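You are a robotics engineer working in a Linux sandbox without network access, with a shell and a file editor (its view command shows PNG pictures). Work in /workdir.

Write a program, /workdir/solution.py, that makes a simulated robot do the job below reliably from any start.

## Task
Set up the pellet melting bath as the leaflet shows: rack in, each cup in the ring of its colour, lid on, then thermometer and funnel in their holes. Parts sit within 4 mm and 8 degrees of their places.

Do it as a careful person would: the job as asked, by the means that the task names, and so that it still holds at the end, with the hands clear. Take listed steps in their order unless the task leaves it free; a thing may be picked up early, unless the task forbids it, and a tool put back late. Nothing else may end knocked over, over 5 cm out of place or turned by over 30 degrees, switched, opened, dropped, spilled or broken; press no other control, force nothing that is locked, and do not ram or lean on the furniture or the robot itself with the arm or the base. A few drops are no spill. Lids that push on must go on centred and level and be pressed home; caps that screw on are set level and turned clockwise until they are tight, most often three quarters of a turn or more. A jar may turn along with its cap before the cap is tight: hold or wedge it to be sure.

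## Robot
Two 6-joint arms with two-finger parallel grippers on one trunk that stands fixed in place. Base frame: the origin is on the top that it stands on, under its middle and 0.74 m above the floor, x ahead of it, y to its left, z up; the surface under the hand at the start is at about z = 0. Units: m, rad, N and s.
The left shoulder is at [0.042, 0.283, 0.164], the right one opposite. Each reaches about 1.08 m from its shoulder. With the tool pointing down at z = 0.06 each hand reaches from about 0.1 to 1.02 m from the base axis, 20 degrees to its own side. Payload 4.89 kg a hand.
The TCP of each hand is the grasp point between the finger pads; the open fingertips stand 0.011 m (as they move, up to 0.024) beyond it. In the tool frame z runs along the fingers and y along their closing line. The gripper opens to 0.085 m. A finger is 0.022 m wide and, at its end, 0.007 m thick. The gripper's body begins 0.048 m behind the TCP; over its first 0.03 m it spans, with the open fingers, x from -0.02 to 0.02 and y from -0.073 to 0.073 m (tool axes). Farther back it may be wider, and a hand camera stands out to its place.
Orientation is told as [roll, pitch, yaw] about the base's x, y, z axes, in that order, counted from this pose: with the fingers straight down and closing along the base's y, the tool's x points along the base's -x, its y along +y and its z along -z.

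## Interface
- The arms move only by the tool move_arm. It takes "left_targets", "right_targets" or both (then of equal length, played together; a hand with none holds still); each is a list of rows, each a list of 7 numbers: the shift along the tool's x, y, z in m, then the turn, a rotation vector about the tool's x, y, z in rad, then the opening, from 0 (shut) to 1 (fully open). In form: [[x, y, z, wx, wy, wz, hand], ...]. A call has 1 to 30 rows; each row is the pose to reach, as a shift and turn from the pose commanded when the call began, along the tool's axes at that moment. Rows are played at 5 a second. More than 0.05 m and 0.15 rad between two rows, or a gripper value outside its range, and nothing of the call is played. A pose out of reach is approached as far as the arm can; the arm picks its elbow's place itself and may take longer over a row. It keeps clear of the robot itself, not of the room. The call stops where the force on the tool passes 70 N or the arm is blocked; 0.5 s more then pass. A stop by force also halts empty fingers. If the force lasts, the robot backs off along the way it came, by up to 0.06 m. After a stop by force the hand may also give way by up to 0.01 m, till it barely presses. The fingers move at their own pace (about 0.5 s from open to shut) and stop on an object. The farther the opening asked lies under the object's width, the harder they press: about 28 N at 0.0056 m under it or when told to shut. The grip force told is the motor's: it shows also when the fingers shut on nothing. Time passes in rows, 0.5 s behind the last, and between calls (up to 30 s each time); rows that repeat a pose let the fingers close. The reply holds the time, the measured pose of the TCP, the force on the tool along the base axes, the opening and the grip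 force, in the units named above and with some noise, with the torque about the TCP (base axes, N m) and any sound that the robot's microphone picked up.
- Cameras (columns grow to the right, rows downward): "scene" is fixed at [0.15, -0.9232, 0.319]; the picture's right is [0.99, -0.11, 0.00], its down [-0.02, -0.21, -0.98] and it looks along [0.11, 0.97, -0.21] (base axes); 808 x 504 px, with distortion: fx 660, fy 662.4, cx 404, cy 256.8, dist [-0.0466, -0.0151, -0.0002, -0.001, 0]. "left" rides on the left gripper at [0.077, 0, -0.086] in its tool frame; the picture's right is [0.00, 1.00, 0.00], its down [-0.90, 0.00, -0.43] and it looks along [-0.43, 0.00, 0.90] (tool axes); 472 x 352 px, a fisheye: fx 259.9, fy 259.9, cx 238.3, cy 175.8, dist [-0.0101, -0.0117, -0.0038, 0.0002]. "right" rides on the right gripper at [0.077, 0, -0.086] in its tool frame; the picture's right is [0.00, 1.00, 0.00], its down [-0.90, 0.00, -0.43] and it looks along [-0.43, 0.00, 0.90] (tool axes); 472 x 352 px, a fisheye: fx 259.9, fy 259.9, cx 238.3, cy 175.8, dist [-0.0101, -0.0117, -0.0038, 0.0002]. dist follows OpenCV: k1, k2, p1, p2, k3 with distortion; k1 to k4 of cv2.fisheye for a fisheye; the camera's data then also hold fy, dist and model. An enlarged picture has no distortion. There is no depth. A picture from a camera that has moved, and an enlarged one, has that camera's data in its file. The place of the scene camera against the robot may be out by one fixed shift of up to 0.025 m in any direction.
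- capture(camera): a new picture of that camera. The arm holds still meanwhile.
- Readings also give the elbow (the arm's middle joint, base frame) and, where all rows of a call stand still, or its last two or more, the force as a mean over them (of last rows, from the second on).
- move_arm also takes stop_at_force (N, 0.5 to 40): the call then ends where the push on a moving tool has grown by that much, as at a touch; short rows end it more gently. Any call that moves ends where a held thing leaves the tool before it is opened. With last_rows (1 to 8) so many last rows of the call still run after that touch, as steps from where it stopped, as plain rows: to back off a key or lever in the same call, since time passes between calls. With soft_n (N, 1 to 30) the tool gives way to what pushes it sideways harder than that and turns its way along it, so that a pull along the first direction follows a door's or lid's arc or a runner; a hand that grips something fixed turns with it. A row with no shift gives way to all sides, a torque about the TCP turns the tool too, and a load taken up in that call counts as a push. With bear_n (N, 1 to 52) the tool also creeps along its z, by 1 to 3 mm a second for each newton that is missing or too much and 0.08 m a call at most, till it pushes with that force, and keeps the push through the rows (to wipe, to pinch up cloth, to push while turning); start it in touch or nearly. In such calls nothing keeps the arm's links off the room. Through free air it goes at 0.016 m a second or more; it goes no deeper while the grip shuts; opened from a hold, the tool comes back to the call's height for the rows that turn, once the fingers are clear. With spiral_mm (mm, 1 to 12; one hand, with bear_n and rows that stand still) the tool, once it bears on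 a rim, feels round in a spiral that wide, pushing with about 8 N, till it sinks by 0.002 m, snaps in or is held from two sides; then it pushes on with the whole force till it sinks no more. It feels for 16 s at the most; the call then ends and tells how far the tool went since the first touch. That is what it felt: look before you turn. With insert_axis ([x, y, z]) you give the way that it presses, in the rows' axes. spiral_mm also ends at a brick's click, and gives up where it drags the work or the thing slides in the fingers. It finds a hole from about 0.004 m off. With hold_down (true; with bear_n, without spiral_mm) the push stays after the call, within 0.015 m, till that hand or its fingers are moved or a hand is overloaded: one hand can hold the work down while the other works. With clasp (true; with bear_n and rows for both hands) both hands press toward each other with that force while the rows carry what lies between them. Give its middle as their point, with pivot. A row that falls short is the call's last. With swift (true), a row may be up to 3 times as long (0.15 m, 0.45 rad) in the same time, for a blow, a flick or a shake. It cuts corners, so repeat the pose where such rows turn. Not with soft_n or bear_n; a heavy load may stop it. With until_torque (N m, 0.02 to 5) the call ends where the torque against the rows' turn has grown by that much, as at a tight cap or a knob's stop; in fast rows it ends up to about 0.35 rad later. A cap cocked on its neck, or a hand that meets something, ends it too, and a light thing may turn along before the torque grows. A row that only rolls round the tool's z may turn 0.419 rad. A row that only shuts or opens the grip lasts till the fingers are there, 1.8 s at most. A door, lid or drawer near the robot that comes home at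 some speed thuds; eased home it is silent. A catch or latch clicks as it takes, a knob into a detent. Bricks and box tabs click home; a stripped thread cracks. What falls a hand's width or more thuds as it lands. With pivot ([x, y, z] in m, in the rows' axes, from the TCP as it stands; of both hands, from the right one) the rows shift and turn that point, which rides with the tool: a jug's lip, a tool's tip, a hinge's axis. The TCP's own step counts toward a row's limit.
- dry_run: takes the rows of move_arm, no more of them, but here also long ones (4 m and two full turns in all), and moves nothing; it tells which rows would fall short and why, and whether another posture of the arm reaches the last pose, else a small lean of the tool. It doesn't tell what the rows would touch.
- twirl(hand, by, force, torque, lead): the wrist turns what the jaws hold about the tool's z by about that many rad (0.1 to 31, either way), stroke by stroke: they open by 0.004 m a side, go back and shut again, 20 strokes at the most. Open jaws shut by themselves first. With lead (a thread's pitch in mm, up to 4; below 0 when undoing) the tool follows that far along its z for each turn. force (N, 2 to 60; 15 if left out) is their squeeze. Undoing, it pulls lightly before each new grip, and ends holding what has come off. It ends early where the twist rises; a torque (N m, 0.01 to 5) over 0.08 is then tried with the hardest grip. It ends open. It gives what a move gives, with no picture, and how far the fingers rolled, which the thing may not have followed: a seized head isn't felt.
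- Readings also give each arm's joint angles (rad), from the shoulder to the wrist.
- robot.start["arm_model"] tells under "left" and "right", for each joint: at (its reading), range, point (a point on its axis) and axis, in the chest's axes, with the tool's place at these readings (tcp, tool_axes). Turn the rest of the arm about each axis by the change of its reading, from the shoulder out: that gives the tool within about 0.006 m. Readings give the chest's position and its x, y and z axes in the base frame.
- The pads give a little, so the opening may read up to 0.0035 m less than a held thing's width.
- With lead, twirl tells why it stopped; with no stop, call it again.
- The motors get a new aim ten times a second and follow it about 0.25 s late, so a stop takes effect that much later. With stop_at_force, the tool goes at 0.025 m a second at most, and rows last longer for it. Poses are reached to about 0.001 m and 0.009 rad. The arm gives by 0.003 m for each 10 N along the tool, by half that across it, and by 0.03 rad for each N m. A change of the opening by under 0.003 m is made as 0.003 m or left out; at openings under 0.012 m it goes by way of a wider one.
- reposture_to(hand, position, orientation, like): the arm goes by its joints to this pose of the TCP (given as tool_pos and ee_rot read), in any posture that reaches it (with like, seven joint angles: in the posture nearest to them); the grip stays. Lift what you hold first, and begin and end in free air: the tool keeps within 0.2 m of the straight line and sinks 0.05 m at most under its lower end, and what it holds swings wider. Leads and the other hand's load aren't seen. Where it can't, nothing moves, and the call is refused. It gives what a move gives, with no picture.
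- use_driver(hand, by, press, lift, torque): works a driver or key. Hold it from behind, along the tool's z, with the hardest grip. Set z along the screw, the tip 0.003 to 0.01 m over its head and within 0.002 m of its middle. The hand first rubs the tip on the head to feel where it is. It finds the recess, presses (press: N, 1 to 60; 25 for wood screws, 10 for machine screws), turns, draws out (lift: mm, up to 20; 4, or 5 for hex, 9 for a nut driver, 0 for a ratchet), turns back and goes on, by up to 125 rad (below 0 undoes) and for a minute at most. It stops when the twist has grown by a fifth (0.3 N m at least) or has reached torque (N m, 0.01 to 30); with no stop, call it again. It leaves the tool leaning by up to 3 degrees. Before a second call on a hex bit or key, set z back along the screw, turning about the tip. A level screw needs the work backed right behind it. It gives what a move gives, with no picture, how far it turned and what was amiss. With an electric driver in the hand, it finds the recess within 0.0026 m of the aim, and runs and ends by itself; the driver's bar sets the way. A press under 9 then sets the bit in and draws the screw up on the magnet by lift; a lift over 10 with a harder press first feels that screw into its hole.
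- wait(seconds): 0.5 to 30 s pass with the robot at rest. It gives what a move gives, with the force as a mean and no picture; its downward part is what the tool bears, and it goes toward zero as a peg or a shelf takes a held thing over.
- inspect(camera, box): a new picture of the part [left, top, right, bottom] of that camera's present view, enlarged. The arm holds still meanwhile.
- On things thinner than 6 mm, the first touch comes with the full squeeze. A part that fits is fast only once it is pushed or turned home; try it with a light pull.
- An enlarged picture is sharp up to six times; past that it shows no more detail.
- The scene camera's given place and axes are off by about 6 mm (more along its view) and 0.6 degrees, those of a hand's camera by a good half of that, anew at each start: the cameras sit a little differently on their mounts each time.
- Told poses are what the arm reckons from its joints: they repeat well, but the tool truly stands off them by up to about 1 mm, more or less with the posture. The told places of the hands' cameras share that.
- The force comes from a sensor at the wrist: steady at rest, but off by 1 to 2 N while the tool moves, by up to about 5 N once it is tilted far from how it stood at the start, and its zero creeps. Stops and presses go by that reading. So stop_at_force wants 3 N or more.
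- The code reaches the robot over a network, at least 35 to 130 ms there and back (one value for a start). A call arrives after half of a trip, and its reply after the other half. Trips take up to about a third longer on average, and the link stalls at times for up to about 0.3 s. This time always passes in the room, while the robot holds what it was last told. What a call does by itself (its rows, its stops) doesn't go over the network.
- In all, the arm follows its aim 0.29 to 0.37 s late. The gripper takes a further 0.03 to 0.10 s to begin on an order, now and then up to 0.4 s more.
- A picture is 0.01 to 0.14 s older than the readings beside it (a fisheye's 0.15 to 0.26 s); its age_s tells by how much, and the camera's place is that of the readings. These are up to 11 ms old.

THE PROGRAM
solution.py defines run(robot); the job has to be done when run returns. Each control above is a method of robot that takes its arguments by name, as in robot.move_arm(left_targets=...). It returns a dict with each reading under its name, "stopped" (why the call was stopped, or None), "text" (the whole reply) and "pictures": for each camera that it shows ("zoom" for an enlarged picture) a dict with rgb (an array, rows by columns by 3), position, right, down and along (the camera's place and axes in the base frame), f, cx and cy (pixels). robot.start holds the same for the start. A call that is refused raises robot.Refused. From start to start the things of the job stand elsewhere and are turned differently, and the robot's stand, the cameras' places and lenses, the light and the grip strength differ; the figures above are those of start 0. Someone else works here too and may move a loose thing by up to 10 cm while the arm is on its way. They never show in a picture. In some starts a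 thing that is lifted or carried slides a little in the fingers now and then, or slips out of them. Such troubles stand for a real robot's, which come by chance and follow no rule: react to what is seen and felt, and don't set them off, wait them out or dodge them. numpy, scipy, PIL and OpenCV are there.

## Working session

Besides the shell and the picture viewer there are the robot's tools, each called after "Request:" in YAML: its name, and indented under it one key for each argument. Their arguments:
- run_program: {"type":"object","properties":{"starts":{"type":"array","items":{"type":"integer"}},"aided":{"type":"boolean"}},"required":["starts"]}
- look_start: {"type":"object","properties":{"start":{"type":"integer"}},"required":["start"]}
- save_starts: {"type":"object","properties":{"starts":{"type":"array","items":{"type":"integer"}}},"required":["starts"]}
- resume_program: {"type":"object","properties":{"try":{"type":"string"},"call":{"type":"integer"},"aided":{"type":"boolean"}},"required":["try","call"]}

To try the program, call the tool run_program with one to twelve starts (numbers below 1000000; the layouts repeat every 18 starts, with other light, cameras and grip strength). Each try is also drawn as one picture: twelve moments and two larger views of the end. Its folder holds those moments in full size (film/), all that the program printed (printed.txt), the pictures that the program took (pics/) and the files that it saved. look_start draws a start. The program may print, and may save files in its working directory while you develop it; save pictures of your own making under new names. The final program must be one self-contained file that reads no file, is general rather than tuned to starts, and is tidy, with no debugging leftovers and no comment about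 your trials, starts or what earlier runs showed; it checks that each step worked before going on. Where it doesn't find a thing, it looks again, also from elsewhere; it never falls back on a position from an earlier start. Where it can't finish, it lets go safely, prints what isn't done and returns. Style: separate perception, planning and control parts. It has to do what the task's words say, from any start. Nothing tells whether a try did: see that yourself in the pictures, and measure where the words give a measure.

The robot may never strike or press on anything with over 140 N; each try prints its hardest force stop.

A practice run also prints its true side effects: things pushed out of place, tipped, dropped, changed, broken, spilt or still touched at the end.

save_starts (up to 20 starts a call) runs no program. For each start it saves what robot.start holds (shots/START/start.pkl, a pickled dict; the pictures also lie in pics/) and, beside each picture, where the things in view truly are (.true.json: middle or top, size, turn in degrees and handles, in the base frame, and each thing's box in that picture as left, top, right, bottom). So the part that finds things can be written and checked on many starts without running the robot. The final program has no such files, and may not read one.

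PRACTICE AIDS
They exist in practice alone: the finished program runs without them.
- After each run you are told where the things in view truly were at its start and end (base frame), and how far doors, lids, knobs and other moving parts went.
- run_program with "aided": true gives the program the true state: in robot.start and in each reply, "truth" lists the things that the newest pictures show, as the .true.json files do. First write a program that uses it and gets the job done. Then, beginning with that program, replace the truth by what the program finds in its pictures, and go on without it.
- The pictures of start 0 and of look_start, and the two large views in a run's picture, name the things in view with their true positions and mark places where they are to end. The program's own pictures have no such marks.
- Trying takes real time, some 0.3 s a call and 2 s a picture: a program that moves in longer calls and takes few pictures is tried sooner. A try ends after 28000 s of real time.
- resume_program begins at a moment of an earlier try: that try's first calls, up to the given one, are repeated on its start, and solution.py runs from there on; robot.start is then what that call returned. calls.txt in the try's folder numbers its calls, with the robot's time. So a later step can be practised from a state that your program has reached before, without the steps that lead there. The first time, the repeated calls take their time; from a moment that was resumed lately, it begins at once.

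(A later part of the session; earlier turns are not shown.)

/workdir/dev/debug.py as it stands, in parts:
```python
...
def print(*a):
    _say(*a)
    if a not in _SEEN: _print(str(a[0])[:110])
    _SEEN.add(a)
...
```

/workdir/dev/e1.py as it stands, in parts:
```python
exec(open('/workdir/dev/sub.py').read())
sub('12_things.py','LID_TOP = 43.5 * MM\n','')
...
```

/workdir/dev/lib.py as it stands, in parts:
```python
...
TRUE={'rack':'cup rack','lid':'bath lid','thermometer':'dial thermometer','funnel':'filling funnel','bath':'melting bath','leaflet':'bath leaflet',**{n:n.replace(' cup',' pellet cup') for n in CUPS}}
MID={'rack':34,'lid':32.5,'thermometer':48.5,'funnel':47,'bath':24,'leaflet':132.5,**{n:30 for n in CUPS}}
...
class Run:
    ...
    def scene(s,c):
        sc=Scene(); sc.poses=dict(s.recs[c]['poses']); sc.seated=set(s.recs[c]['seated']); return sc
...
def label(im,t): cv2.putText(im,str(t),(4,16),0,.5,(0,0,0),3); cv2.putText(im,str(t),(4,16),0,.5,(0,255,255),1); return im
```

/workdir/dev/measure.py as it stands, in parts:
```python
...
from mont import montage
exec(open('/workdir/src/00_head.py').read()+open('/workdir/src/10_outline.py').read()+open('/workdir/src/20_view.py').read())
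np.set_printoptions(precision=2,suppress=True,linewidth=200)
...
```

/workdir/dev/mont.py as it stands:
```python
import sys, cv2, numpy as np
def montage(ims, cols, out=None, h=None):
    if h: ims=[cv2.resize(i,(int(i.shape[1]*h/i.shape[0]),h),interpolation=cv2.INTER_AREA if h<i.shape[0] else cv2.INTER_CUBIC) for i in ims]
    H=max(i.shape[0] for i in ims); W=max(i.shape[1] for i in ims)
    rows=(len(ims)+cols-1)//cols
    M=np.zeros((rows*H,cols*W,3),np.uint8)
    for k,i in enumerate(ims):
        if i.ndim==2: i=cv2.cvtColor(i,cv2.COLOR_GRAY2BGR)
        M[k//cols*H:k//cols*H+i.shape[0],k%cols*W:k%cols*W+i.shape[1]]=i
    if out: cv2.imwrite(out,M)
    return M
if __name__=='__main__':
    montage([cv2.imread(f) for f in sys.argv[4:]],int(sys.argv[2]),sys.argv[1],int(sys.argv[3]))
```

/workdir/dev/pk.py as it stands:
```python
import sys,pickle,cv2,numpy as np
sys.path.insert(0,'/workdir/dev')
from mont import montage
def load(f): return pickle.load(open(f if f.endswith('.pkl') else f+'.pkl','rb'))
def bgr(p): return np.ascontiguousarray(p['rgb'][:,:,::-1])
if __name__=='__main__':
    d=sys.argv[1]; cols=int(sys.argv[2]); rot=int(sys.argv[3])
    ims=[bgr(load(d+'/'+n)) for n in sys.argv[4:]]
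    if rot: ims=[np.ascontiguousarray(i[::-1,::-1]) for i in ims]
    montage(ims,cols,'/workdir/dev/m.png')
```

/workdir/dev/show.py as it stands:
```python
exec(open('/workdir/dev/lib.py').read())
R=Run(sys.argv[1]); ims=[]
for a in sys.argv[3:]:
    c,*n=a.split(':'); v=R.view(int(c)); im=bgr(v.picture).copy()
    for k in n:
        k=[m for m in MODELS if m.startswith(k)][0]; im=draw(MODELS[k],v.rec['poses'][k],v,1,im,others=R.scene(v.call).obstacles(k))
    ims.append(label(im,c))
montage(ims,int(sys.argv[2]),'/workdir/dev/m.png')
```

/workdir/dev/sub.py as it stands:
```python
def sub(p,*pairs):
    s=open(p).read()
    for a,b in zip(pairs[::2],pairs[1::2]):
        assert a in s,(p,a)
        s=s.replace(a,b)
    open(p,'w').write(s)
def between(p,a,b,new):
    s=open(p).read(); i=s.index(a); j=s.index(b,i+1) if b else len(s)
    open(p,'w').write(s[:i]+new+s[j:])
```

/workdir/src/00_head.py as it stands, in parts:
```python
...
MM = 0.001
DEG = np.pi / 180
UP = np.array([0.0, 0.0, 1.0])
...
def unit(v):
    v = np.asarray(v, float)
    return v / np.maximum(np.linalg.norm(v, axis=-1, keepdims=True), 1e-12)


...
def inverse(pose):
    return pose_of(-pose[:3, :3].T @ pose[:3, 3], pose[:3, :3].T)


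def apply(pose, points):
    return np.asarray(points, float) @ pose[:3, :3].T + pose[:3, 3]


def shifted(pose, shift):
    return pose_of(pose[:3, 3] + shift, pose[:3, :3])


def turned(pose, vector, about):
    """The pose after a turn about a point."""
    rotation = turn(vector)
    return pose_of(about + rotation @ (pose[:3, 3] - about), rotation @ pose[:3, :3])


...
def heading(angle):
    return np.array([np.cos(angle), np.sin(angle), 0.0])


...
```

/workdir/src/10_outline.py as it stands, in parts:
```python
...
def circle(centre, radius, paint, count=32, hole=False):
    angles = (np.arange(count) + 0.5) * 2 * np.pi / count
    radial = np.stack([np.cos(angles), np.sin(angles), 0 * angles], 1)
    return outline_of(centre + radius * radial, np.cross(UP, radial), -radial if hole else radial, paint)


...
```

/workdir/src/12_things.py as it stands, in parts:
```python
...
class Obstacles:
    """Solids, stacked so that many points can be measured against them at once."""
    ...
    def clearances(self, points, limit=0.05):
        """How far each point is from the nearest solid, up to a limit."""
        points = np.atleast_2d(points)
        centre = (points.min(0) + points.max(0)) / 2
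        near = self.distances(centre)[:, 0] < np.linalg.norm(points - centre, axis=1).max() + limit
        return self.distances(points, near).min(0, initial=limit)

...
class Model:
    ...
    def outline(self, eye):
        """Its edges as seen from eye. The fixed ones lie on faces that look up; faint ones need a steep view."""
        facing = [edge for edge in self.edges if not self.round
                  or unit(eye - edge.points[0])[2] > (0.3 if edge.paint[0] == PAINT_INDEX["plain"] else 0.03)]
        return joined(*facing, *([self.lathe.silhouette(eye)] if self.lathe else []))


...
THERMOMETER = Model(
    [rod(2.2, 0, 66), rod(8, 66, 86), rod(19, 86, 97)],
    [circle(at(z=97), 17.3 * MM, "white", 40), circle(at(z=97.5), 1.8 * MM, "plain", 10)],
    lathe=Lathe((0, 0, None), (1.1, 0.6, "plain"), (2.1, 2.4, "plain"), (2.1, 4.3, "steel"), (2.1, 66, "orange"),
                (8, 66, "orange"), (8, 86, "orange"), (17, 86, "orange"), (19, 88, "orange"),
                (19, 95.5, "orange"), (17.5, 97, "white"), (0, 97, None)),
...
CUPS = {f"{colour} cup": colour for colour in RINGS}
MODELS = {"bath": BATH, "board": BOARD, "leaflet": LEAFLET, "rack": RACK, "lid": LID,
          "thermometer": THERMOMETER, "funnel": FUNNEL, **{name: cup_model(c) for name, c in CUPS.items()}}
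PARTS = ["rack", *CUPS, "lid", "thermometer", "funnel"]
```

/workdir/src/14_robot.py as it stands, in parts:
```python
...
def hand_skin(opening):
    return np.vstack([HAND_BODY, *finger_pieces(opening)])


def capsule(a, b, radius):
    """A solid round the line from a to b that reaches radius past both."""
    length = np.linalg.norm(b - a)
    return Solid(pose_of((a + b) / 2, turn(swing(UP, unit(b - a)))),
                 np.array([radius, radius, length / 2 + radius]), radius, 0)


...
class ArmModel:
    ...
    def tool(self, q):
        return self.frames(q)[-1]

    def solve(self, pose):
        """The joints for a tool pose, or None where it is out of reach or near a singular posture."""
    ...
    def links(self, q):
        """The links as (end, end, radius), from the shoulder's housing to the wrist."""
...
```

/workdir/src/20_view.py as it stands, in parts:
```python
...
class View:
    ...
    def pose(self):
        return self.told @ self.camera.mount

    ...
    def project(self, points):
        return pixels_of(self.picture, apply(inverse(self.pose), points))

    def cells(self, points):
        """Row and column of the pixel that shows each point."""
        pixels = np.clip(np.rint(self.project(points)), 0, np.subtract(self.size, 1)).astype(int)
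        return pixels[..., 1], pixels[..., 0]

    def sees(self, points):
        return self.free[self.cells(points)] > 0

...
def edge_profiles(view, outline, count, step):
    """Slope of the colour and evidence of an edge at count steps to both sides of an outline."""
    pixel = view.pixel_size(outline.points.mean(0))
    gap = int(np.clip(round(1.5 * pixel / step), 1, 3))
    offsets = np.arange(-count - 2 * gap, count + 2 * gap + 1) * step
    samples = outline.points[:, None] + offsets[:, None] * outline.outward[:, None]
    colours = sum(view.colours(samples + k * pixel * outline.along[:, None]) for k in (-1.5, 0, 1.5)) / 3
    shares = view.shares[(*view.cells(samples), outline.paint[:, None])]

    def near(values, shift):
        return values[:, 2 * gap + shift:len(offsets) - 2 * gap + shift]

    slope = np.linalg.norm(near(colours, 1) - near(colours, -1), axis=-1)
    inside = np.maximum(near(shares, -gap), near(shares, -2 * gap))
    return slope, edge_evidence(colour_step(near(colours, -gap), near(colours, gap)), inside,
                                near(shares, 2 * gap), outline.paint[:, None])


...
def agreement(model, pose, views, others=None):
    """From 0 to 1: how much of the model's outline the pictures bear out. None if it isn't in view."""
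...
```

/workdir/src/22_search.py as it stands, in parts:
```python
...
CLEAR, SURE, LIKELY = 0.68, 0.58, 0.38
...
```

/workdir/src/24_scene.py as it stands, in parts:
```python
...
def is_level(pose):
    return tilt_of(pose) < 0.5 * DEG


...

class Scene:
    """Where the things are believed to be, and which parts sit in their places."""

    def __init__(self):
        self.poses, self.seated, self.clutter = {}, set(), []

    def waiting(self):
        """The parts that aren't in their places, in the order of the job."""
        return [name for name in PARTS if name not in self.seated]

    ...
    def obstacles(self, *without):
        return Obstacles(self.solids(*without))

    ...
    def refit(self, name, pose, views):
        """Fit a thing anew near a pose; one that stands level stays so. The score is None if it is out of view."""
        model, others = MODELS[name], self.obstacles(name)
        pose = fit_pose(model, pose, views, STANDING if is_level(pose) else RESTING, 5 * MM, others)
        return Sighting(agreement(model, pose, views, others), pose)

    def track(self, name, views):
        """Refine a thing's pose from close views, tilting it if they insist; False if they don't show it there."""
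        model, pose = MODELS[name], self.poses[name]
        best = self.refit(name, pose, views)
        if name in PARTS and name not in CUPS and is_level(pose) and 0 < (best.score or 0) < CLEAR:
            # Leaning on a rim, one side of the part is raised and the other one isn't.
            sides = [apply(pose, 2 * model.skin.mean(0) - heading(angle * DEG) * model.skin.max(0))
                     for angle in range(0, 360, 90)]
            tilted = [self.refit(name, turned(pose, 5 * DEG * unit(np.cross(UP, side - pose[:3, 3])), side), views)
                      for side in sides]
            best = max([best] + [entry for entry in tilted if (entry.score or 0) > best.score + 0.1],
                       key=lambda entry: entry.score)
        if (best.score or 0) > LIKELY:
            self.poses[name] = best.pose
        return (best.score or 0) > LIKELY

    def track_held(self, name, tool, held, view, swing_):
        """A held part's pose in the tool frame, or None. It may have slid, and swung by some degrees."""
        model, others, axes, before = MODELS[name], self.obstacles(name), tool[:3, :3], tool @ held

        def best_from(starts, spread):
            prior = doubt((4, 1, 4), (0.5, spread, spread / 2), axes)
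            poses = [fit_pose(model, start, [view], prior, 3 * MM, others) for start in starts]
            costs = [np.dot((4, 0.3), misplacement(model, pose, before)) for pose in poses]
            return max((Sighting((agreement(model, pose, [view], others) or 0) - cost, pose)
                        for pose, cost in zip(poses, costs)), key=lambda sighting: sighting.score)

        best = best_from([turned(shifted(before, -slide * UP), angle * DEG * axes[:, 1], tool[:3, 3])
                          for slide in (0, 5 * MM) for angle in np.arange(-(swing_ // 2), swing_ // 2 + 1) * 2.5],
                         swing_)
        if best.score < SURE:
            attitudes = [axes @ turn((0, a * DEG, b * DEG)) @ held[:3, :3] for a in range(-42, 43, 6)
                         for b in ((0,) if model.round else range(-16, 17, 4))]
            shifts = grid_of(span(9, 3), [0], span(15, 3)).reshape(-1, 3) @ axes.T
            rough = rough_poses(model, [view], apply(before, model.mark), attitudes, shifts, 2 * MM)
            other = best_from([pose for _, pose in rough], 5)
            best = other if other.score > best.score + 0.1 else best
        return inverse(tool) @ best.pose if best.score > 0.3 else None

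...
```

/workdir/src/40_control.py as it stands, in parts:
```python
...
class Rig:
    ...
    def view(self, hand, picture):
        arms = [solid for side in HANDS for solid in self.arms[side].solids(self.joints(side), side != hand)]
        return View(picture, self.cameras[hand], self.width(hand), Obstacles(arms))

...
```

```bash
cd /workdir && export OMP_NUM_THREADS=1 OPENBLAS_NUM_THREADS=1 && cat > dev/pA.py <<'E'
_s=open('/workdir/src/24_scene.py').read()
_s=_s.replace("for slide in (0, 5 * MM)","for slide in (-6 * MM, 0, 6 * MM)")
exec(_s)
E
cat > dev/pB.py <<'E'
exec(open('/workdir/dev/pA.py').read())
_s=open('/workdir/src/20_view.py').read()
_s=_s.replace("""    inside = np.maximum(near(shares, -gap), near(shares, -2 * gap))
""","""    deeper = view.shares[(*view.cells(samples - DEEP * MM * outline.outward[:, None]), outline.paint[:, None])]
    inside = np.max([near(shares, -gap), near(shares, -2 * gap), 0.8 * near(deeper, 0)], 0)
""")
DEEP=float(os.environ.get('DEEP',2.5))
exec(_s)
E
for p in A B; do echo == $p; (python dev/held3.py 0 dev/p$p.py > dev/o0.txt & python dev/held3.py 1 dev/p$p.py > dev/o1.txt; wait); cat dev/o0.txt dev/o1.txt; done
```

```text
== A
  021_start100 233 thermometer 9 foot 3.3 score 0.66 true 8.3
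  022_start114 151 white cup 9 foot 2.7 score 0.64 true 6.5
  022_start118 263 thermometer -7 foot 3.2 score 0.66 true 2.3
  022_start122 235 thermometer -7 foot 2.6 score 0.70 true 2.9
rack 60 bad [0, 0, 0, 0, 0] foot med 0.11 p90 0.41 score 0.72 true med 1.19 p90 1.38 t 0.12
cup 240 bad [0, 0, 0, 0, 1] foot med 0.03 p90 0.09 score 0.67 true med 0.95 p90 1.57 t 0.11
lid 55 bad [0, 0, 0, 0, 0] foot med 0.20 p90 0.71 score 0.89 true med 0.84 p90 1.66 t 0.12
thermometer 60 bad [0, 2, 0, 0, 1] foot med 0.08 p90 0.37 score 0.69 true med 0.95 p90 1.68 t 0.15
funnel 50 bad [0, 0, 0, 0, 0] foot med 0.05 p90 0.15 score 0.51 true med 1.03 p90 1.59 t 0.28
  021_start101 332 funnel 9 foot 3.0 score 0.46 true 2.2
  021_start107 236 thermometer -4 foot 2.8 score 0.63 true 2.4
thermometer 50 bad [0, 0, 1, 0, 0] foot med 0.05 p90 0.29 score 0.70 true med 0.88 p90 1.76 t 0.18
rack 60 bad [0, 0, 0, 0, 0] foot med 0.17 p90 0.43 score 0.73 true med 0.88 p90 1.63 t 0.12
cup 230 bad [0, 0, 0, 0, 0] foot med 0.03 p90 0.08 score 0.72 true med 0.81 p90 1.49 t 0.10
lid 60 bad [0, 0, 0, 0, 0] foot med 0.22 p90 0.91 score 0.88 true med 0.69 p90 1.43 t 0.11
funnel 60 bad [0, 0, 0, 0, 1] foot med 0.06 p90 0.15 score 0.54 true med 0.96 p90 1.27 t 0.27
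== B
  021_start100 233 thermometer 9 foot 3.1 score 0.71 true 7.7
  021_start102 195 white cup 9 foot 2.7 score 0.56 true 6.5
  022_start118 263 thermometer -7 foot 3.3 score 0.67 true 2.3
  022_start122 235 thermometer -7 foot 2.5 score 0.70 true 2.8
rack 60 bad [0, 0, 0, 0, 0] foot med 0.11 p90 0.40 score 0.72 true med 1.19 p90 1.40 t 0.14
cup 240 bad [0, 0, 0, 0, 1] foot med 0.04 p90 0.12 score 0.71 true med 0.94 p90 1.52 t 0.10
lid 55 bad [0, 0, 0, 0, 0] foot med 0.20 p90 0.71 score 0.89 true med 0.83 p90 1.66 t 0.13
thermometer 60 bad [0, 2, 0, 0, 1] foot med 0.09 p90 0.34 score 0.74 true med 0.99 p90 1.65 t 0.16
funnel 50 bad [0, 0, 0, 0, 0] foot med 0.12 p90 0.23 score 0.57 true med 0.99 p90 1.50 t 0.24
  021_start107 236 thermometer -4 foot 2.8 score 0.63 true 2.4
thermometer 50 bad [0, 0, 1, 0, 0] foot med 0.05 p90 0.24 score 0.71 true med 0.86 p90 1.76 t 0.18
rack 60 bad [0, 0, 0, 0, 0] foot med 0.17 p90 0.43 score 0.73 true med 0.88 p90 1.60 t 0.13
cup 230 bad [0, 0, 0, 0, 0] foot med 0.03 p90 0.09 score 0.74 true med 0.82 p90 1.47 t 0.11
lid 60 bad [0, 0, 0, 0, 0] foot med 0.21 p90 0.90 score 0.88 true med 0.69 p90 1.43 t 0.13
funnel 60 bad [0, 0, 0, 0, 0] foot med 0.10 p90 0.25 score 0.60 true med 0.91 p90 1.23 t 0.23
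```

```bash
cd /workdir && export OMP_NUM_THREADS=1 OPENBLAS_NUM_THREADS=1 && cat > dev/track3.py <<'E'
"""track3.py PART_OF_2 [patch.py]: tracking of resting parts, as believed and after made-up nudges"""
exec(open('/workdir/dev/lib.py').read())
if len(sys.argv)>2 and sys.argv[2]!='-': exec(open(sys.argv[2]).read())
res={}
for i,d in enumerate(sorted(glob.glob('/workdir/runs/02[12]*'))):
    if i%2!=int(sys.argv[1]): continue
    R=Run(os.path.basename(d))
    for c,r in R.recs.items():
        n=r['name']
        if 'sight' not in r['why'] or n is None or n not in r['poses'] or TRUE[n] not in r['truth']: continue
        t=r['truth'][TRUE[n]]; p=r['poses'][n]; kind=n.split()[-1]
        E=lambda q: np.linalg.norm(apply(q,(0,0,MID[n]*MM))-t['centre'])/MM
        v=R.view(c)
        if E(p)>4 or not v.sees(apply(p,MODELS[n].mark)): continue
        rng=np.random.default_rng(c+i)
        for nudge in (0,3,12,25):
            sc=R.scene(c); sc.poses[n]=shifted(p,nudge*MM*heading(rng.uniform(0,7)))
            ok=sc.track(n,[v]); s=agreement(MODELS[n],sc.poses[n],[v],sc.obstacles(n)) or 0
            res.setdefault((kind,nudge),[]).append((ok,E(sc.poses[n]),s))
            if nudge==0 and (not ok or E(sc.poses[n])>3): print(' ',d[-12:],c,n,ok,'%.1f %.2f'%(E(sc.poses[n]),s))
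pickle.dump(res,open(f'/workdir/dev/r{sys.argv[1]}.p','wb'))
E
cat > dev/track3s.py <<'E'
import pickle,numpy as np
a,b=[pickle.load(open(f'/workdir/dev/r{i}.p','rb')) for i in (0,1)]
for kind in sorted({k for k,_ in a}):
    x={n:np.array(a[kind,n]+b[kind,n],float) for n in (0,3,12,25)}; z=x[0]
    print(f'{kind:12}',len(z),'err med %.2f p95 %.2f'%(np.median(z[:,1]),np.percentile(z[:,1],95)),'score p5 %.2f med %.2f'%(np.percentile(z[:,2],5),np.median(z[:,2])),'| lost',[int((x[n][:,0]==0).sum()) for n in (0,3)],'wrong>4mm',[int(((x[n][:,0]>0)&(x[n][:,1]>4)).sum()) for n in x])
E
for p in A B; do echo == $p; (python dev/track3.py 0 dev/p$p.py > dev/o0.txt & python dev/track3.py 1 dev/p$p.py > dev/o1.txt; wait); cat dev/o0.txt dev/o1.txt; python dev/track3s.py; done
```

```text
== A
  021_start108 214 brown cup False 1.8 0.17
  021_start110 241 brown cup False 0.8 0.18
  021_start101 248 brown cup False 1.1 0.00
  021_start105 261 brown cup False 0.8 0.22
  021_start107 200 brown cup False 0.5 0.20
  021_start111 192 brown cup False 0.9 0.00
  022_start113 245 brown cup False 0.6 0.17
  022_start115 292 brown cup False 0.4 0.27
cup          118 err med 0.87 p95 1.99 score p5 0.21 med 0.69 | lost [8, 8] wrong>4mm [0, 0, 34, 1]
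funnel       26 err med 0.82 p95 1.62 score p5 0.72 med 0.74 | lost [0, 0] wrong>4mm [0, 0, 14, 1]
lid          26 err med 0.99 p95 1.52 score p5 0.85 med 0.89 | lost [0, 0] wrong>4mm [0, 0, 17, 0]
rack         28 err med 0.90 p95 1.71 score p5 0.78 med 0.80 | lost [0, 0] wrong>4mm [0, 0, 2, 0]
thermometer  174 err med 1.00 p95 1.70 score p5 0.56 med 0.92 | lost [0, 0] wrong>4mm [0, 0, 20, 0]
== B
  021_start108 214 brown cup False 1.8 0.17
  021_start110 241 brown cup False 0.8 0.18
  021_start101 248 brown cup False 1.1 0.00
  021_start105 261 brown cup False 0.8 0.22
  021_start107 200 brown cup False 0.5 0.20
  021_start111 192 brown cup False 0.9 0.00
  022_start113 245 brown cup False 0.6 0.17
  022_start115 292 brown cup False 0.4 0.27
cup          118 err med 0.87 p95 1.99 score p5 0.21 med 0.71 | lost [8, 8] wrong>4mm [0, 0, 34, 2]
funnel       26 err med 0.81 p95 1.56 score p5 0.76 med 0.79 | lost [0, 0] wrong>4mm [0, 0, 12, 1]
lid          26 err med 0.99 p95 1.52 score p5 0.85 med 0.89 | lost [0, 0] wrong>4mm [0, 0, 18, 0]
rack         28 err med 0.90 p95 1.71 score p5 0.78 med 0.80 | lost [0, 0] wrong>4mm [0, 0, 2, 0]
thermometer  174 err med 1.00 p95 1.70 score p5 0.56 med 0.93 | lost [0, 0] wrong>4mm [0, 0, 31, 0]
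```

```bash
cd /workdir && export OMP_NUM_THREADS=1 OPENBLAS_NUM_THREADS=1 && python - <<'E'
exec(open('/workdir/dev/sub.py').read())
sub('dev/track3.py',"""        n=r['name']
        if 'sight' not in r['why'] or n is None or n not in r['poses'] or TRUE[n] not in r['truth']: continue
        t=""","""        if 'sight' not in r['why']: continue
        v=R.view(c); tcp=r['tool'][:3,3]; ax=r['tool'][:3,2]
        n=min((k for k in PARTS if k in r['poses']),key=lambda k:np.linalg.norm(np.cross(apply(r['poses'][k],MODELS[k].mark)-tcp,ax))+(k in r['seated'] and k!='thermometer' and k!=r['name'])*.05+(k=='rack')*.002)
        if TRUE[n] not in r['truth']: continue
        t=""","        v=R.view(c)\n        if E","        if E","kind=n.split()[-1]","kind=n.split()[-1]+('' if is_level(p) else '/')")
sub('src/24_scene.py',"for slide in (0, 5 * MM) for angle in np.arange(-(swing_ // 2), swing_ // 2 + 1) * 2.5],\n                         swing_)",
"for slide in np.array([-6, 0, 5, 10]) * MM\n                          for angle in np.arange(-(swing_ // 2), swing_ // 2 + 1) * 2.5], swing_)")
sub('src/20_view.py',"""    inside = np.maximum(near(shares, -gap), near(shares, -2 * gap))
""","""    # A glossy face loses its colour toward its outline, so the paint is also looked for farther in.
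    deeper = view.shares[(*view.cells(samples - 2.5 * MM * outline.outward[:, None]), outline.paint[:, None])]
    inside = np.max([near(shares, -gap), near(shares, -2 * gap), 0.8 * near(deeper, 0)], 0)
""")
E
(python dev/track3.py 0 - > dev/o0.txt & python dev/track3.py 1 - > dev/o1.txt; wait); cat dev/o0.txt dev/o1.txt; python dev/track3s.py
python - <<'E'
exec(open('/workdir/dev/sub.py').read())
between('/workdir/src/24_scene.py','    def track(self, name, views):','    def track_held','''    def track(self, name, views):
        """Refine a thing's pose from close views; False if they don't show it there."""
        best = self.refit(name, self.poses[name], views)
        if name in PARTS and 0 < (best.score or 0) < CLEAR:
            others = [self.refit(name, start, views) for start in disturbed(name, self.poses[name])]
            best = max([best] + [entry for entry in others if (entry.score or 0) > max(best.score + 0.1, SURE)],
                       key=lambda entry: entry.score)
        if (best.score or 0) > LIKELY:
            self.poses[name] = best.pose
        return (best.score or 0) > LIKELY

''')
sub('/workdir/src/24_scene.py','''class Scene:
''','''def disturbed(name, pose):
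    """Poses near a part's own: pushed a little to a side, or with one side caught on a rim."""
    skin = MODELS[name].skin
    poses = [shifted(pose, 9 * MM * heading(angle * DEG)) for angle in range(0, 360, 60)]
    if name not in CUPS and is_level(pose):
        sides = [apply(pose, 2 * skin.mean(0) - heading(angle * DEG) * skin.max(0)) for angle in range(0, 360, 90)]
        poses += [turned(pose, 5 * DEG * unit(np.cross(UP, side - pose[:3, 3])), side) for side in sides]
    return poses


class Scene:
''')
E
(python dev/track3.py 0 - > dev/o0.txt & python dev/track3.py 1 - > dev/o1.txt; wait); cat dev/o0.txt dev/o1.txt; python dev/track3s.py
```

```text
cup          300 err med 0.70 p95 1.38 score p5 0.61 med 0.71 | lost [0, 0] wrong>4mm [0, 0, 40, 2]
cup/         7 err med 1.24 p95 2.06 score p5 0.66 med 0.72 | lost [0, 0] wrong>4mm [0, 0, 3, 0]
funnel       74 err med 0.85 p95 1.46 score p5 0.72 med 0.78 | lost [0, 0] wrong>4mm [0, 0, 35, 2]
lid          70 err med 0.96 p95 1.68 score p5 0.87 med 0.89 | lost [0, 0] wrong>4mm [0, 0, 39, 0]
rack         42 err med 0.78 p95 1.49 score p5 0.76 med 0.80 | lost [0, 0] wrong>4mm [0, 0, 2, 0]
rack/        34 err med 1.05 p95 1.76 score p5 0.76 med 0.79 | lost [0, 0] wrong>4mm [0, 0, 0, 0]
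thermometer  146 err med 1.02 p95 1.71 score p5 0.73 med 0.94 | lost [0, 0] wrong>4mm [0, 0, 30, 0]
thermometer/ 80 err med 0.86 p95 1.54 score p5 0.49 med 0.68 | lost [0, 0] wrong>4mm [0, 0, 1, 0]
Still running in the background as job /tmp/bash_jobs.1000/6d27d011bfa1 (pid 8249).
```

```bash
tail -n +9 /tmp/bash_jobs.1000/6d27d011bfa1/stdout; cat /tmp/bash_jobs.1000/6d27d011bfa1/stderr; cd /workdir; export OMP_NUM_THREADS=1 OPENBLAS_NUM_THREADS=1; (python dev/held3.py 0 - > dev/o0.txt & python dev/held3.py 1 - > dev/o1.txt; wait); cat dev/o0.txt dev/o1.txt
```

```text
cup          300 err med 0.70 p95 1.38 score p5 0.61 med 0.71 | lost [0, 0] wrong>4mm [0, 0, 3, 2]
cup/         7 err med 1.24 p95 2.06 score p5 0.66 med 0.72 | lost [0, 0] wrong>4mm [0, 0, 0, 0]
funnel       74 err med 0.85 p95 1.46 score p5 0.72 med 0.78 | lost [0, 0] wrong>4mm [0, 0, 0, 0]
lid          70 err med 0.96 p95 1.68 score p5 0.87 med 0.89 | lost [0, 0] wrong>4mm [0, 0, 0, 0]
rack         42 err med 0.78 p95 1.49 score p5 0.76 med 0.80 | lost [0, 0] wrong>4mm [0, 0, 0, 0]
rack/        34 err med 1.05 p95 1.76 score p5 0.76 med 0.79 | lost [0, 0] wrong>4mm [0, 0, 0, 0]
thermometer  146 err med 1.02 p95 1.71 score p5 0.73 med 0.94 | lost [0, 0] wrong>4mm [0, 0, 2, 1]
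thermometer/ 80 err med 0.86 p95 1.54 score p5 0.49 med 0.68 | lost [0, 0] wrong>4mm [0, 0, 0, 0]
  022_start118 263 thermometer -7 foot 3.3 score 0.67 true 2.3
  022_start122 235 thermometer -7 foot 2.5 score 0.70 true 2.8
rack 60 bad [0, 0, 0, 0, 0] foot med 0.11 p90 0.40 score 0.72 true med 1.19 p90 1.40 t 0.17
cup 240 bad [0, 0, 0, 0, 0] foot med 0.03 p90 0.10 score 0.71 true med 0.93 p90 1.41 t 0.14
lid 55 bad [0, 0, 0, 0, 0] foot med 0.20 p90 0.71 score 0.89 true med 0.84 p90 1.65 t 0.18
thermometer 60 bad [0, 2, 0, 0, 0] foot med 0.09 p90 0.33 score 0.74 true med 0.99 p90 1.64 t 0.23
funnel 50 bad [0, 0, 0, 0, 0] foot med 0.11 p90 0.23 score 0.58 true med 0.98 p90 1.50 t 0.27
  021_start107 236 thermometer -4 foot 2.8 score 0.63 true 2.4
thermometer 50 bad [0, 0, 1, 0, 0] foot med 0.05 p90 0.37 score 0.71 true med 0.87 p90 1.76 t 0.22
rack 60 bad [0, 0, 0, 0, 0] foot med 0.17 p90 0.43 score 0.73 true med 0.88 p90 1.60 t 0.18
cup 230 bad [0, 0, 0, 0, 0] foot med 0.03 p90 0.09 score 0.74 true med 0.80 p90 1.45 t 0.14
lid 60 bad [0, 0, 0, 0, 0] foot med 0.21 p90 0.90 score 0.88 true med 0.69 p90 1.43 t 0.17
funnel 60 bad [0, 0, 0, 0, 0] foot med 0.10 p90 0.25 score 0.60 true med 0.91 p90 1.23 t 0.26
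```

```bash
cd /workdir && export OMP_NUM_THREADS=1 OPENBLAS_NUM_THREADS=1; for d in runs/0{12,15,16,17,21,22}*; do awk -v d=$d '/PLAN/{p=$3" "$4} /lower: /{ if ($3+0>2.5 && p !~ /stage/) print d, $1, p, $3}' $d/log.txt; done; python dev/show.py 022_start116 3 79:rack:bath 87:rack:bath 95:rack:bath
```

```text
runs/012_start3 [200|33|501] thermometer left 2.8
runs/012_start5 [192|35|499] thermometer left 8.0
runs/012_start8 [58|22|204] rack right 5.8
runs/012_start8 [80|24|260] yellow cup 3.1
runs/012_start9 [53|19|182] rack left 5.5
runs/015_start0 [155|30|273] rack left 2.8
runs/015_start12 [596|101|1006] thermometer left 18.0
runs/015_start12 [606|102|1032] thermometer left 16.7
runs/015_start12 [616|103|1054] thermometer left 16.2
runs/015_start12 [624|104|1075] thermometer left 15.9
runs/015_start12 [707|115|1207] lid left 6.7
runs/015_start12 [715|115|1222] lid left 6.6
runs/015_start12 [723|116|1238] lid left 6.7
runs/015_start12 [731|116|1253] lid left 6.2
runs/015_start2 [121|27|245] rack left 11.0
runs/015_start5 [121|28|232] rack left 11.5
runs/015_start5 [129|29|250] rack left 11.9
runs/015_start5 [296|61|520] rack right 8.1
runs/015_start5 [304|62|538] rack right 6.9
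runs/015_start7 [162|40|285] rack right 6.5
runs/015_start7 [284|65|500] black cup 3.1
runs/015_start8 [242|48|426] rack right 6.7
runs/015_start8 [250|48|448] rack right 8.1
runs/016_start0 [276|52|593] thermometer left 17.4
runs/016_start1 [507|316|1315] thermometer left 10.9
runs/016_start1 [517|317|1346] thermometer left 10.9
runs/016_start1 [527|318|1376] thermometer left 6.6
runs/016_start16 [311|64|678] thermometer left 13.1
runs/016_start16 [321|66|713] thermometer left 12.2
runs/016_start16 [331|67|746] thermometer left 9.9
runs/016_start16 [342|68|770] thermometer left 60.5
runs/016_start16 [403|76|882] thermometer right 61.7
runs/016_start16 [417|77|918] thermometer right 10.4
runs/016_start2 [79|22|198] rack left 6.7
runs/016_start4 [72|19|195] rack left 6.2
runs/016_start8 [394|79|819] thermometer left 11.6
runs/016_start8 [407|80|846] thermometer left 66.9
runs/017_start1 [72|24|194] rack left 12.2
runs/017_start1 [80|25|213] rack left 10.2
runs/017_start11 [97|30|258] rack left 9.7
runs/017_start14 [72|24|190] rack left 11.3
runs/017_start14 [165|42|367] white cup 2.8
runs/017_start15 [78|27|207] rack left 6.9
runs/017_start16 [273|57|549] brown cup 24.5
runs/017_start6 [72|24|193] rack left 7.0
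runs/017_start8 [163|39|398] white cup 24.4
runs/017_start9 [73|25|209] rack left 5.4
runs/021_start108 [81|28|225] rack left 8.7
runs/022_start112 [183|41|425] brown cup 24.8
runs/022_start116 [81|25|200] rack right 10.2
runs/022_start116 [89|26|219] rack right 12.9
runs/022_start116 [241|44|486] white cup 24.9
runs/022_start116 [409|67|798] funnel left 60.9
runs/022_start116 [418|68|814] funnel left 61.1
runs/022_start116 [420|68|867] funnel left 60.3
runs/022_start116 [434|70|906] funnel left 17.2
runs/022_start119 [98|28|239] rack left 11.0
runs/022_start123 [78|26|203] rack left 11.6
```

View /workdir/dev/m.png

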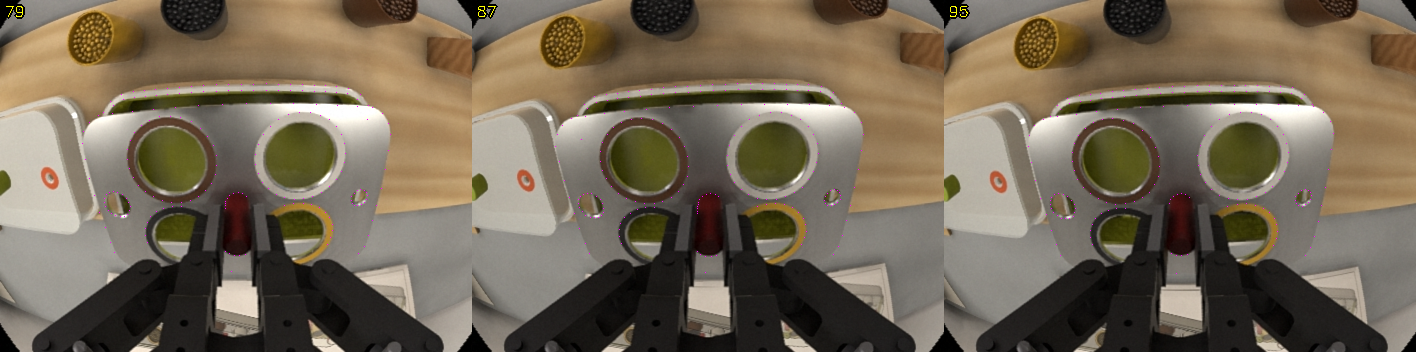

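```bash
cd /workdir && python - <<'E'
import re,glob,numpy as np
rows=[]
for f in sorted(glob.glob('runs/0[12]*/log.txt')):
    if int(f[5:8])<15: continue
    part=None; b=h=None
    for l in open(f):
        if 'PLAN' in l: w=l.split(); part=w[2]; hand=w[3]; fin='final' in l; b=h=None
        if part!='rack' or not fin: continue
        m=re.search(r'err=\[(.*?)\] tilt ([\d.]+)/(\d+) dyaw (\S+)',l)
        if m:
            e=[float(x) for x in m.group(1).split()]+[float(m.group(4)),float(m.group(3))]
            if 'track bath' in l: b=e
            if 'held rack' in l: h=e
        m=re.search(r'lower: (\S+)',l)
        if m and b and h: rows.append((float(m.group(1)),f[5:17],hand,b[0]-h[0],b[1]-h[1],b[3]-h[3],h[4]))
rows.sort()
ok=np.array([r[3:] for r in rows if r[0]<3]); print(len(ok),'ok: mean',ok.mean(0).round(2),'sd',ok.std(0).round(2),'min',ok.min(0),'max',ok.max(0))
for r in rows:
    if r[0]>=3: print(r[:3],np.round(r[3:],1))
E
```

```text
59 ok: mean [-0.07  0.01  0.01  0.1 ] sd [0.37 0.43 0.2  0.3 ] min [-1.  -0.9 -0.5  0. ] max [0.6 0.8 0.5 1. ]
(5.4, '017_start9/l', 'left') [-0.4  0.4  0.   0. ]
(6.2, '016_start4/l', 'left') [ 0.2 -0.2  0.1  0. ]
(6.5, '015_start7/l', 'right') [0.3 0.8 0.2 1. ]
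(6.7, '015_start8/l', 'right') [-3.8 -0.9 -0.3  0. ]
(6.7, '016_start2/l', 'left') [-0.3 -0.3 -0.6  0. ]
(6.9, '015_start5/l', 'right') [-1.  -0.3  0.   0. ]
(6.9, '017_start15/', 'left') [ 0.1 -0.1 -0.   0. ]
(7.0, '017_start6/l', 'left') [ 0.3 -0.3  0.2  0. ]
(8.1, '015_start5/l', 'right') [-0.8 -0.5  0.   0. ]
(8.1, '015_start8/l', 'right') [ 0.  -0.8 -0.1  0. ]
(8.7, '021_start108', 'left') [ 0.3  0.4 -0.2  0. ]
(9.7, '017_start11/', 'left') [-0.1 -0.6  0.   0. ]
(10.2, '017_start1/l', 'left') [ 0.3 -0.7  0.2  0. ]
(10.2, '022_start116', 'right') [0.  0.  0.3 0. ]
(11.0, '015_start2/l', 'left') [ 0.7 -0.1 -0.3  0. ]
(11.0, '022_start119', 'left') [-0.3 -0.6  0.1  0. ]
(11.3, '017_start14/', 'left') [-0.7  0.2  0.2  0. ]
(11.5, '015_start5/l', 'left') [0.  0.6 0.2 1. ]
(11.6, '022_start123', 'left') [ 0.   0.  -0.3  1. ]
(11.9, '015_start5/l', 'left') [-0.6  0.4  0.2  1. ]
(12.2, '017_start1/l', 'left') [-0.7 -0.3 -0.2  0. ]
(12.9, '022_start116', 'right') [0.4 0.5 0.1 0. ]
```

```bash
cd /workdir && export OMP_NUM_THREADS=1 OPENBLAS_NUM_THREADS=1; grep -l "leant" runs/0*/log.txt; cat > dev/t4.py <<'E'
exec(open('/workdir/dev/lib.py').read())
R=Run('022_start116'); r=R.recs[323]; tool=r['tool']; arm=ARMS['left']; q=arm.solve(tool); print(q/DEG); print(tool)
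load=apply(tool@r['held'],THERMOMETER.skin); hand=apply(tool,hand_skin(0.011))
print('tip',apply(tool@r['held'],(0,0,0)))
for l in arm.links(q):
    o=Obstacles([capsule(*l)]); print(l[0].round(3),l[1].round(3),l[2],'load %.0f hand %.0f'%(o.clearances(load,1).min()/MM,o.clearances(hand,1).min()/MM))
ims=[label(bgr(R.view(c).picture).copy(),c) for c in sorted(R.recs) if 314<c<327]
montage(ims,3,'/workdir/dev/m.png')
E
python dev/t4.py; grep -E "^32[12] " runs/022_start116/calls.txt | cut -c1-300
```

```text
runs/012_start8/log.txt
runs/015_start7/log.txt
runs/022_start116/log.txt
[-23.75 -22.21 137.44  71.62  71.95  -2.46]
[[-0.69 -0.55 -0.48  0.24]
 [-0.26  0.8  -0.55  0.27]
 [ 0.68 -0.25 -0.69  0.15]
 [ 0.    0.    0.    1.  ]]
tip [0.18 0.33 0.11]
[0.06 0.42 0.16] [0.12 0.28 0.16] 0.062 load 11 hand 22
[0.11 0.3  0.16] [-0.03  0.23  0.56] 0.052 load 19 hand 42
[-0.03  0.22  0.56] [-0.09  0.35  0.56] 0.062 load 411 hand 311
[-0.09  0.35  0.56] [0.24 0.5  0.39] 0.042 load 292 hand 138
[0.23 0.52 0.39] [0.29 0.38 0.39] 0.042 load 224 hand 67
[0.28 0.37 0.4 ] [0.36 0.41 0.32] 0.042 load 216 hand 55
[0.37 0.42 0.34] [0.32 0.37 0.27] 0.042 load 146 hand -3
321 487.6 s move_arm
322 491.1 s move_arm
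```

View /workdir/dev/m.png

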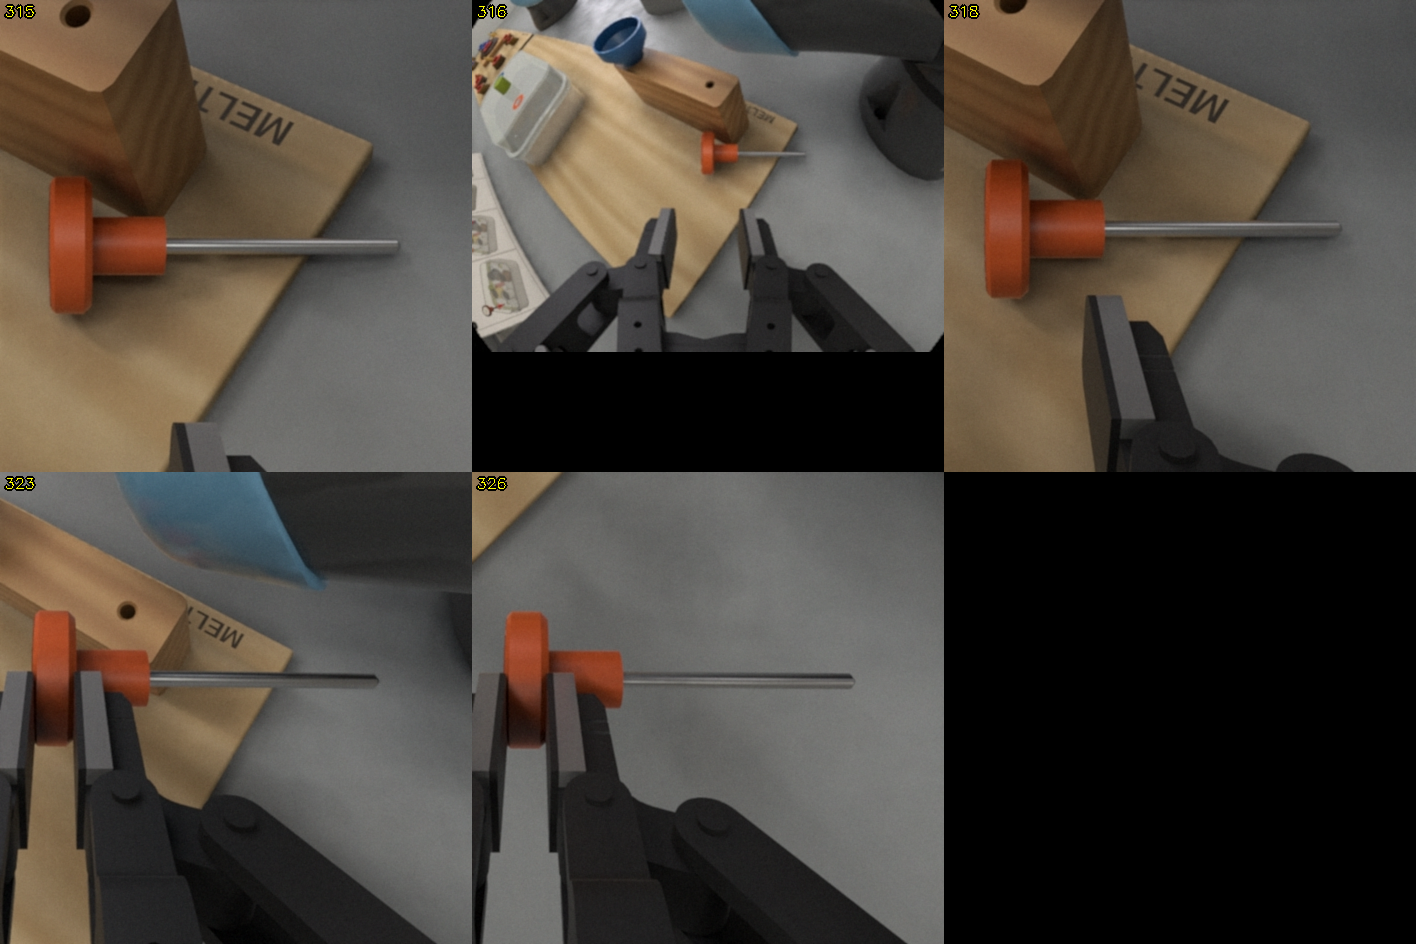

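```bash
cd /workdir && export OMP_NUM_THREADS=1 OPENBLAS_NUM_THREADS=1; grep -B3 -A1 "leant" runs/012_start8/log.txt runs/015_start7/log.txt | cut -c1-200; cat > dev/t4.py <<'E'
exec(open('/workdir/dev/lib.py').read())
R=Run('022_start116'); ims=[]
for c in (316,323):
    r=R.recs[c]; v=R.view(c); tool=r['tool']; arm=ARMS['left']; q=arm.solve(tool)
    k=2 if v.fisheye else 1.5
    im=cv2.resize(bgr(v.picture),None,fx=k,fy=k)
    s=capsule(*arm.links(q)[0]); 
    for h,col in ((s.half[2],(0,0,255)),(s.half[2]-.03,(0,255,0)),(s.half[2]-.06,(0,255,255)),(s.half[2]-.1,(255,0,255))):
        for u,w in v.project(apply(s.pose,circle((0,0,h),s.half[0],'plain',120).points)): cv2.circle(im,(int(u*k),int(w*k)),1,col,-1)
    ims.append(im)
montage(ims,2,'/workdir/dev/m.png')
r=R.recs[323]; load=apply(r['tool']@r['held'],THERMOMETER.skin); q=arm.solve(r['tool']); s=capsule(*arm.links(q)[0]); o=Obstacles([s]); d=o.clearances(load,1); p=load[d.argmin()]; l=apply(inverse(s.pose),p); print(p,'along',l[2]+.075,'radial',np.hypot(*l[:2]))
E
python dev/t4.py
```

```text
runs/012_start8/log.txt-[292|46|690] PLAN black cup left final w=38 lean=30 open=60 cost=2.73 (1.23,1.02)
runs/012_start8/log.txt-[293|46|694]    extra {'head pan, tilt': [-0.208, 1.119]}
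runs/012_start8/log.txt-[294|46|696]    stopped: stopped in row 11 (left hand): the arm was blocked (hand on something outside); the commanded pose is now the measured one
runs/012_start8/log.txt:[294|46|696]    extra {'the left wrist leant on something, up to 25 N': '', 'head pan, tilt': [-0.208, 1.119], 'stops so far': 1}
runs/012_start8/log.txt-[294|46|696] Setback: the left arm didn't get through: stopped in row 11 (left hand): the arm was blocked (hand on something outside); the commanded pose is now the measured on
runs/012_start8/log.txt-[295|46|697]    stopped: stopped in row 3 (left hand): the arm was blocked (hand on something outside); the commanded pose is now the measured one
runs/012_start8/log.txt:[295|46|697]    extra {'the left wrist leant on something, up to 74 N': '', 'head pan, tilt': [-0.208, 1.119], 'hardest press of base, trunk or arm so far': '74 N', 'stops so f
runs/012_start8/log.txt-[296|46|700]    extra {'head pan, tilt': [-0.208, 1.119], 'hardest press of base, trunk or arm so far': '74 N', 'stops so far': 2}
--
runs/012_start8/log.txt-[307|46|716]    extra {'head pan, tilt': [-0.208, 1.119], 'hardest press of base, trunk or arm so far': '74 N', 'stops so far': 2}
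runs/012_start8/log.txt-[309|48|719] PLAN black cup left final w=38 lean=30 open=60 cost=2.73 (1.23,1.02)
runs/012_start8/log.txt-[310|48|723]    stopped: stopped in row 12 (left hand): the arm was blocked; the commanded pose is now the measured one
runs/012_start8/log.txt:[310|48|723]    extra {'the left wrist leant on something, up to 170 N': '', 'head pan, tilt': [-0.208, 1.119], 'hardest press of base, trunk or arm so far': '74 N', 'stops so 
runs/012_start8/log.txt-[310|48|723] Setback: the left arm didn't get through: stopped in row 12 (left hand): the arm was blocked; the commanded pose is now the measured one
--
runs/012_start8/log.txt-[322|49|742]    extra {'head pan, tilt': [-0.208, 1.119], 'hardest press of base, trunk or arm so far': '74 N', 'stops so far': 3}
runs/012_start8/log.txt-[324|50|746] PLAN black cup left final w=38 lean=30 open=60 cost=2.73 (1.23,1.02)
runs/012_start8/log.txt-[325|50|750]    stopped: stopped in row 12 (left hand): the arm was blocked (hand on something outside); the commanded pose is now the measured one
runs/012_start8/log.txt:[325|50|750]    extra {'the left wrist leant on something, up to 80 N': '', 'head pan, tilt': [-0.208, 1.119], 'hardest press of base, trunk or arm so far': '79 N', 'stops so f
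runs/012_start8/log.txt-[325|50|750] Setback: the left arm didn't get through: stopped in row 12 (left hand): the arm was blocked (hand on something outside); the commanded pose is now the measured on
--
runs/012_start8/log.txt-[337|51|769]    extra {'head pan, tilt': [-0.208, 1.119], 'hardest press of base, trunk or arm so far': '79 N', 'stops so far': 4}
runs/012_start8/log.txt-[339|52|772] PLAN black cup left final w=38 lean=30 open=60 cost=2.73 (1.23,1.02)
runs/012_start8/log.txt-[340|52|775]    stopped: stopped in row 12 (left hand): the arm was blocked (hand on something outside); the commanded pose is now the measured one
runs/012_start8/log.txt:[340|52|775]    extra {'the left wrist leant on something, up to 64 N': '', 'head pan, tilt': [-0.208, 1.119], 'hardest press of base, trunk or arm so far': '79 N', 'stops so f
runs/012_start8/log.txt-[340|52|775] Setback: the left arm didn't get through: stopped in row 12 (left hand): the arm was blocked (hand on something outside); the commanded pose is now the measured on
--
runs/012_start8/log.txt-[352|53|794]    extra {'head pan, tilt': [-0.208, 1.119], 'hardest press of base, trunk or arm so far': '79 N', 'stops so far': 5}
runs/012_start8/log.txt-[354|55|797] PLAN black cup left final w=38 lean=30 open=60 cost=2.73 (1.23,1.02)
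runs/012_start8/log.txt-[355|55|800]    stopped: stopped in row 12 (left hand): the arm was blocked; the commanded pose is now the measured one
runs/012_start8/log.txt:[355|55|800]    extra {'the left wrist leant on something, up to 100 N': '', 'head pan, tilt': [-0.208, 1.119], 'hardest press of base, trunk or arm so far': '79 N', 'stops so 
runs/012_start8/log.txt-[355|55|800] Setback: the left arm didn't get through: stopped in row 12 (left hand): the arm was blocked; the commanded pose is now the measured one
--
runs/012_start8/log.txt-[367|55|818]    extra {'head pan, tilt': [-0.208, 1.119], 'hardest press of base, trunk or arm so far': '79 N', 'stops so far': 6}
runs/012_start8/log.txt-[369|57|821] PLAN black cup left final w=38 lean=30 open=60 cost=2.73 (1.23,1.02)
runs/012_start8/log.txt-[370|57|825]    stopped: stopped in row 12 (left hand): the arm was blocked (hand on something outside); the commanded pose is now the measured one
runs/012_start8/log.txt:[370|57|825]    extra {'the left wrist leant on something, up to 237 N': '', 'head pan, tilt': [-0.208, 1.119], 'hardest press of base, trunk or arm so far': '79 N', 'stops so 
runs/012_start8/log.txt-[370|57|825] Setback: the left arm didn't get through: stopped in row 12 (left hand): the arm was blocked (hand on something outside); the commanded pose is now the measured on
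--
runs/015_start7/log.txt-[264|64|460] PLAN black cup right stage [298.8 -61.2  27.6] w=38 lean=60 open=60 cost=5.89 (0.80,0.77)
runs/015_start7/log.txt-[269|64|468]  track black cup True 0.74 err=[-2.9  1.7 -1.3] tilt 96.8/90
runs/015_start7/log.txt-[272|65|472]  track black cup True 0.66 err=[-2.   1.4 -0.1] tilt 96.4/90
runs/015_start7/log.txt:[276|65|481]    extra {'the right upper arm leant on something, up to 17 N': ''}
runs/015_start7/log.txt-[277|65|482]  held black cup 0.77 change [ 0.5  0.9 -0.6] [-0.1 -1.7  0.9] err=[-1.7  0.6  0.9] tilt 94.1/91
runs/015_start7/log.txt:[279|65|488]    extra {'the right upper arm leant on something, up to 15 N': ''}
runs/015_start7/log.txt-[280|65|489]  held black cup 0.73 change [0.2 0.4 0.1] [ 0.1 -0.3 -0. ] err=[-2.1 -0.4  0.4] tilt 90.5/94
[0.21 0.25 0.14] along 0.21597196469113716 radial 0.07184487245652793
```

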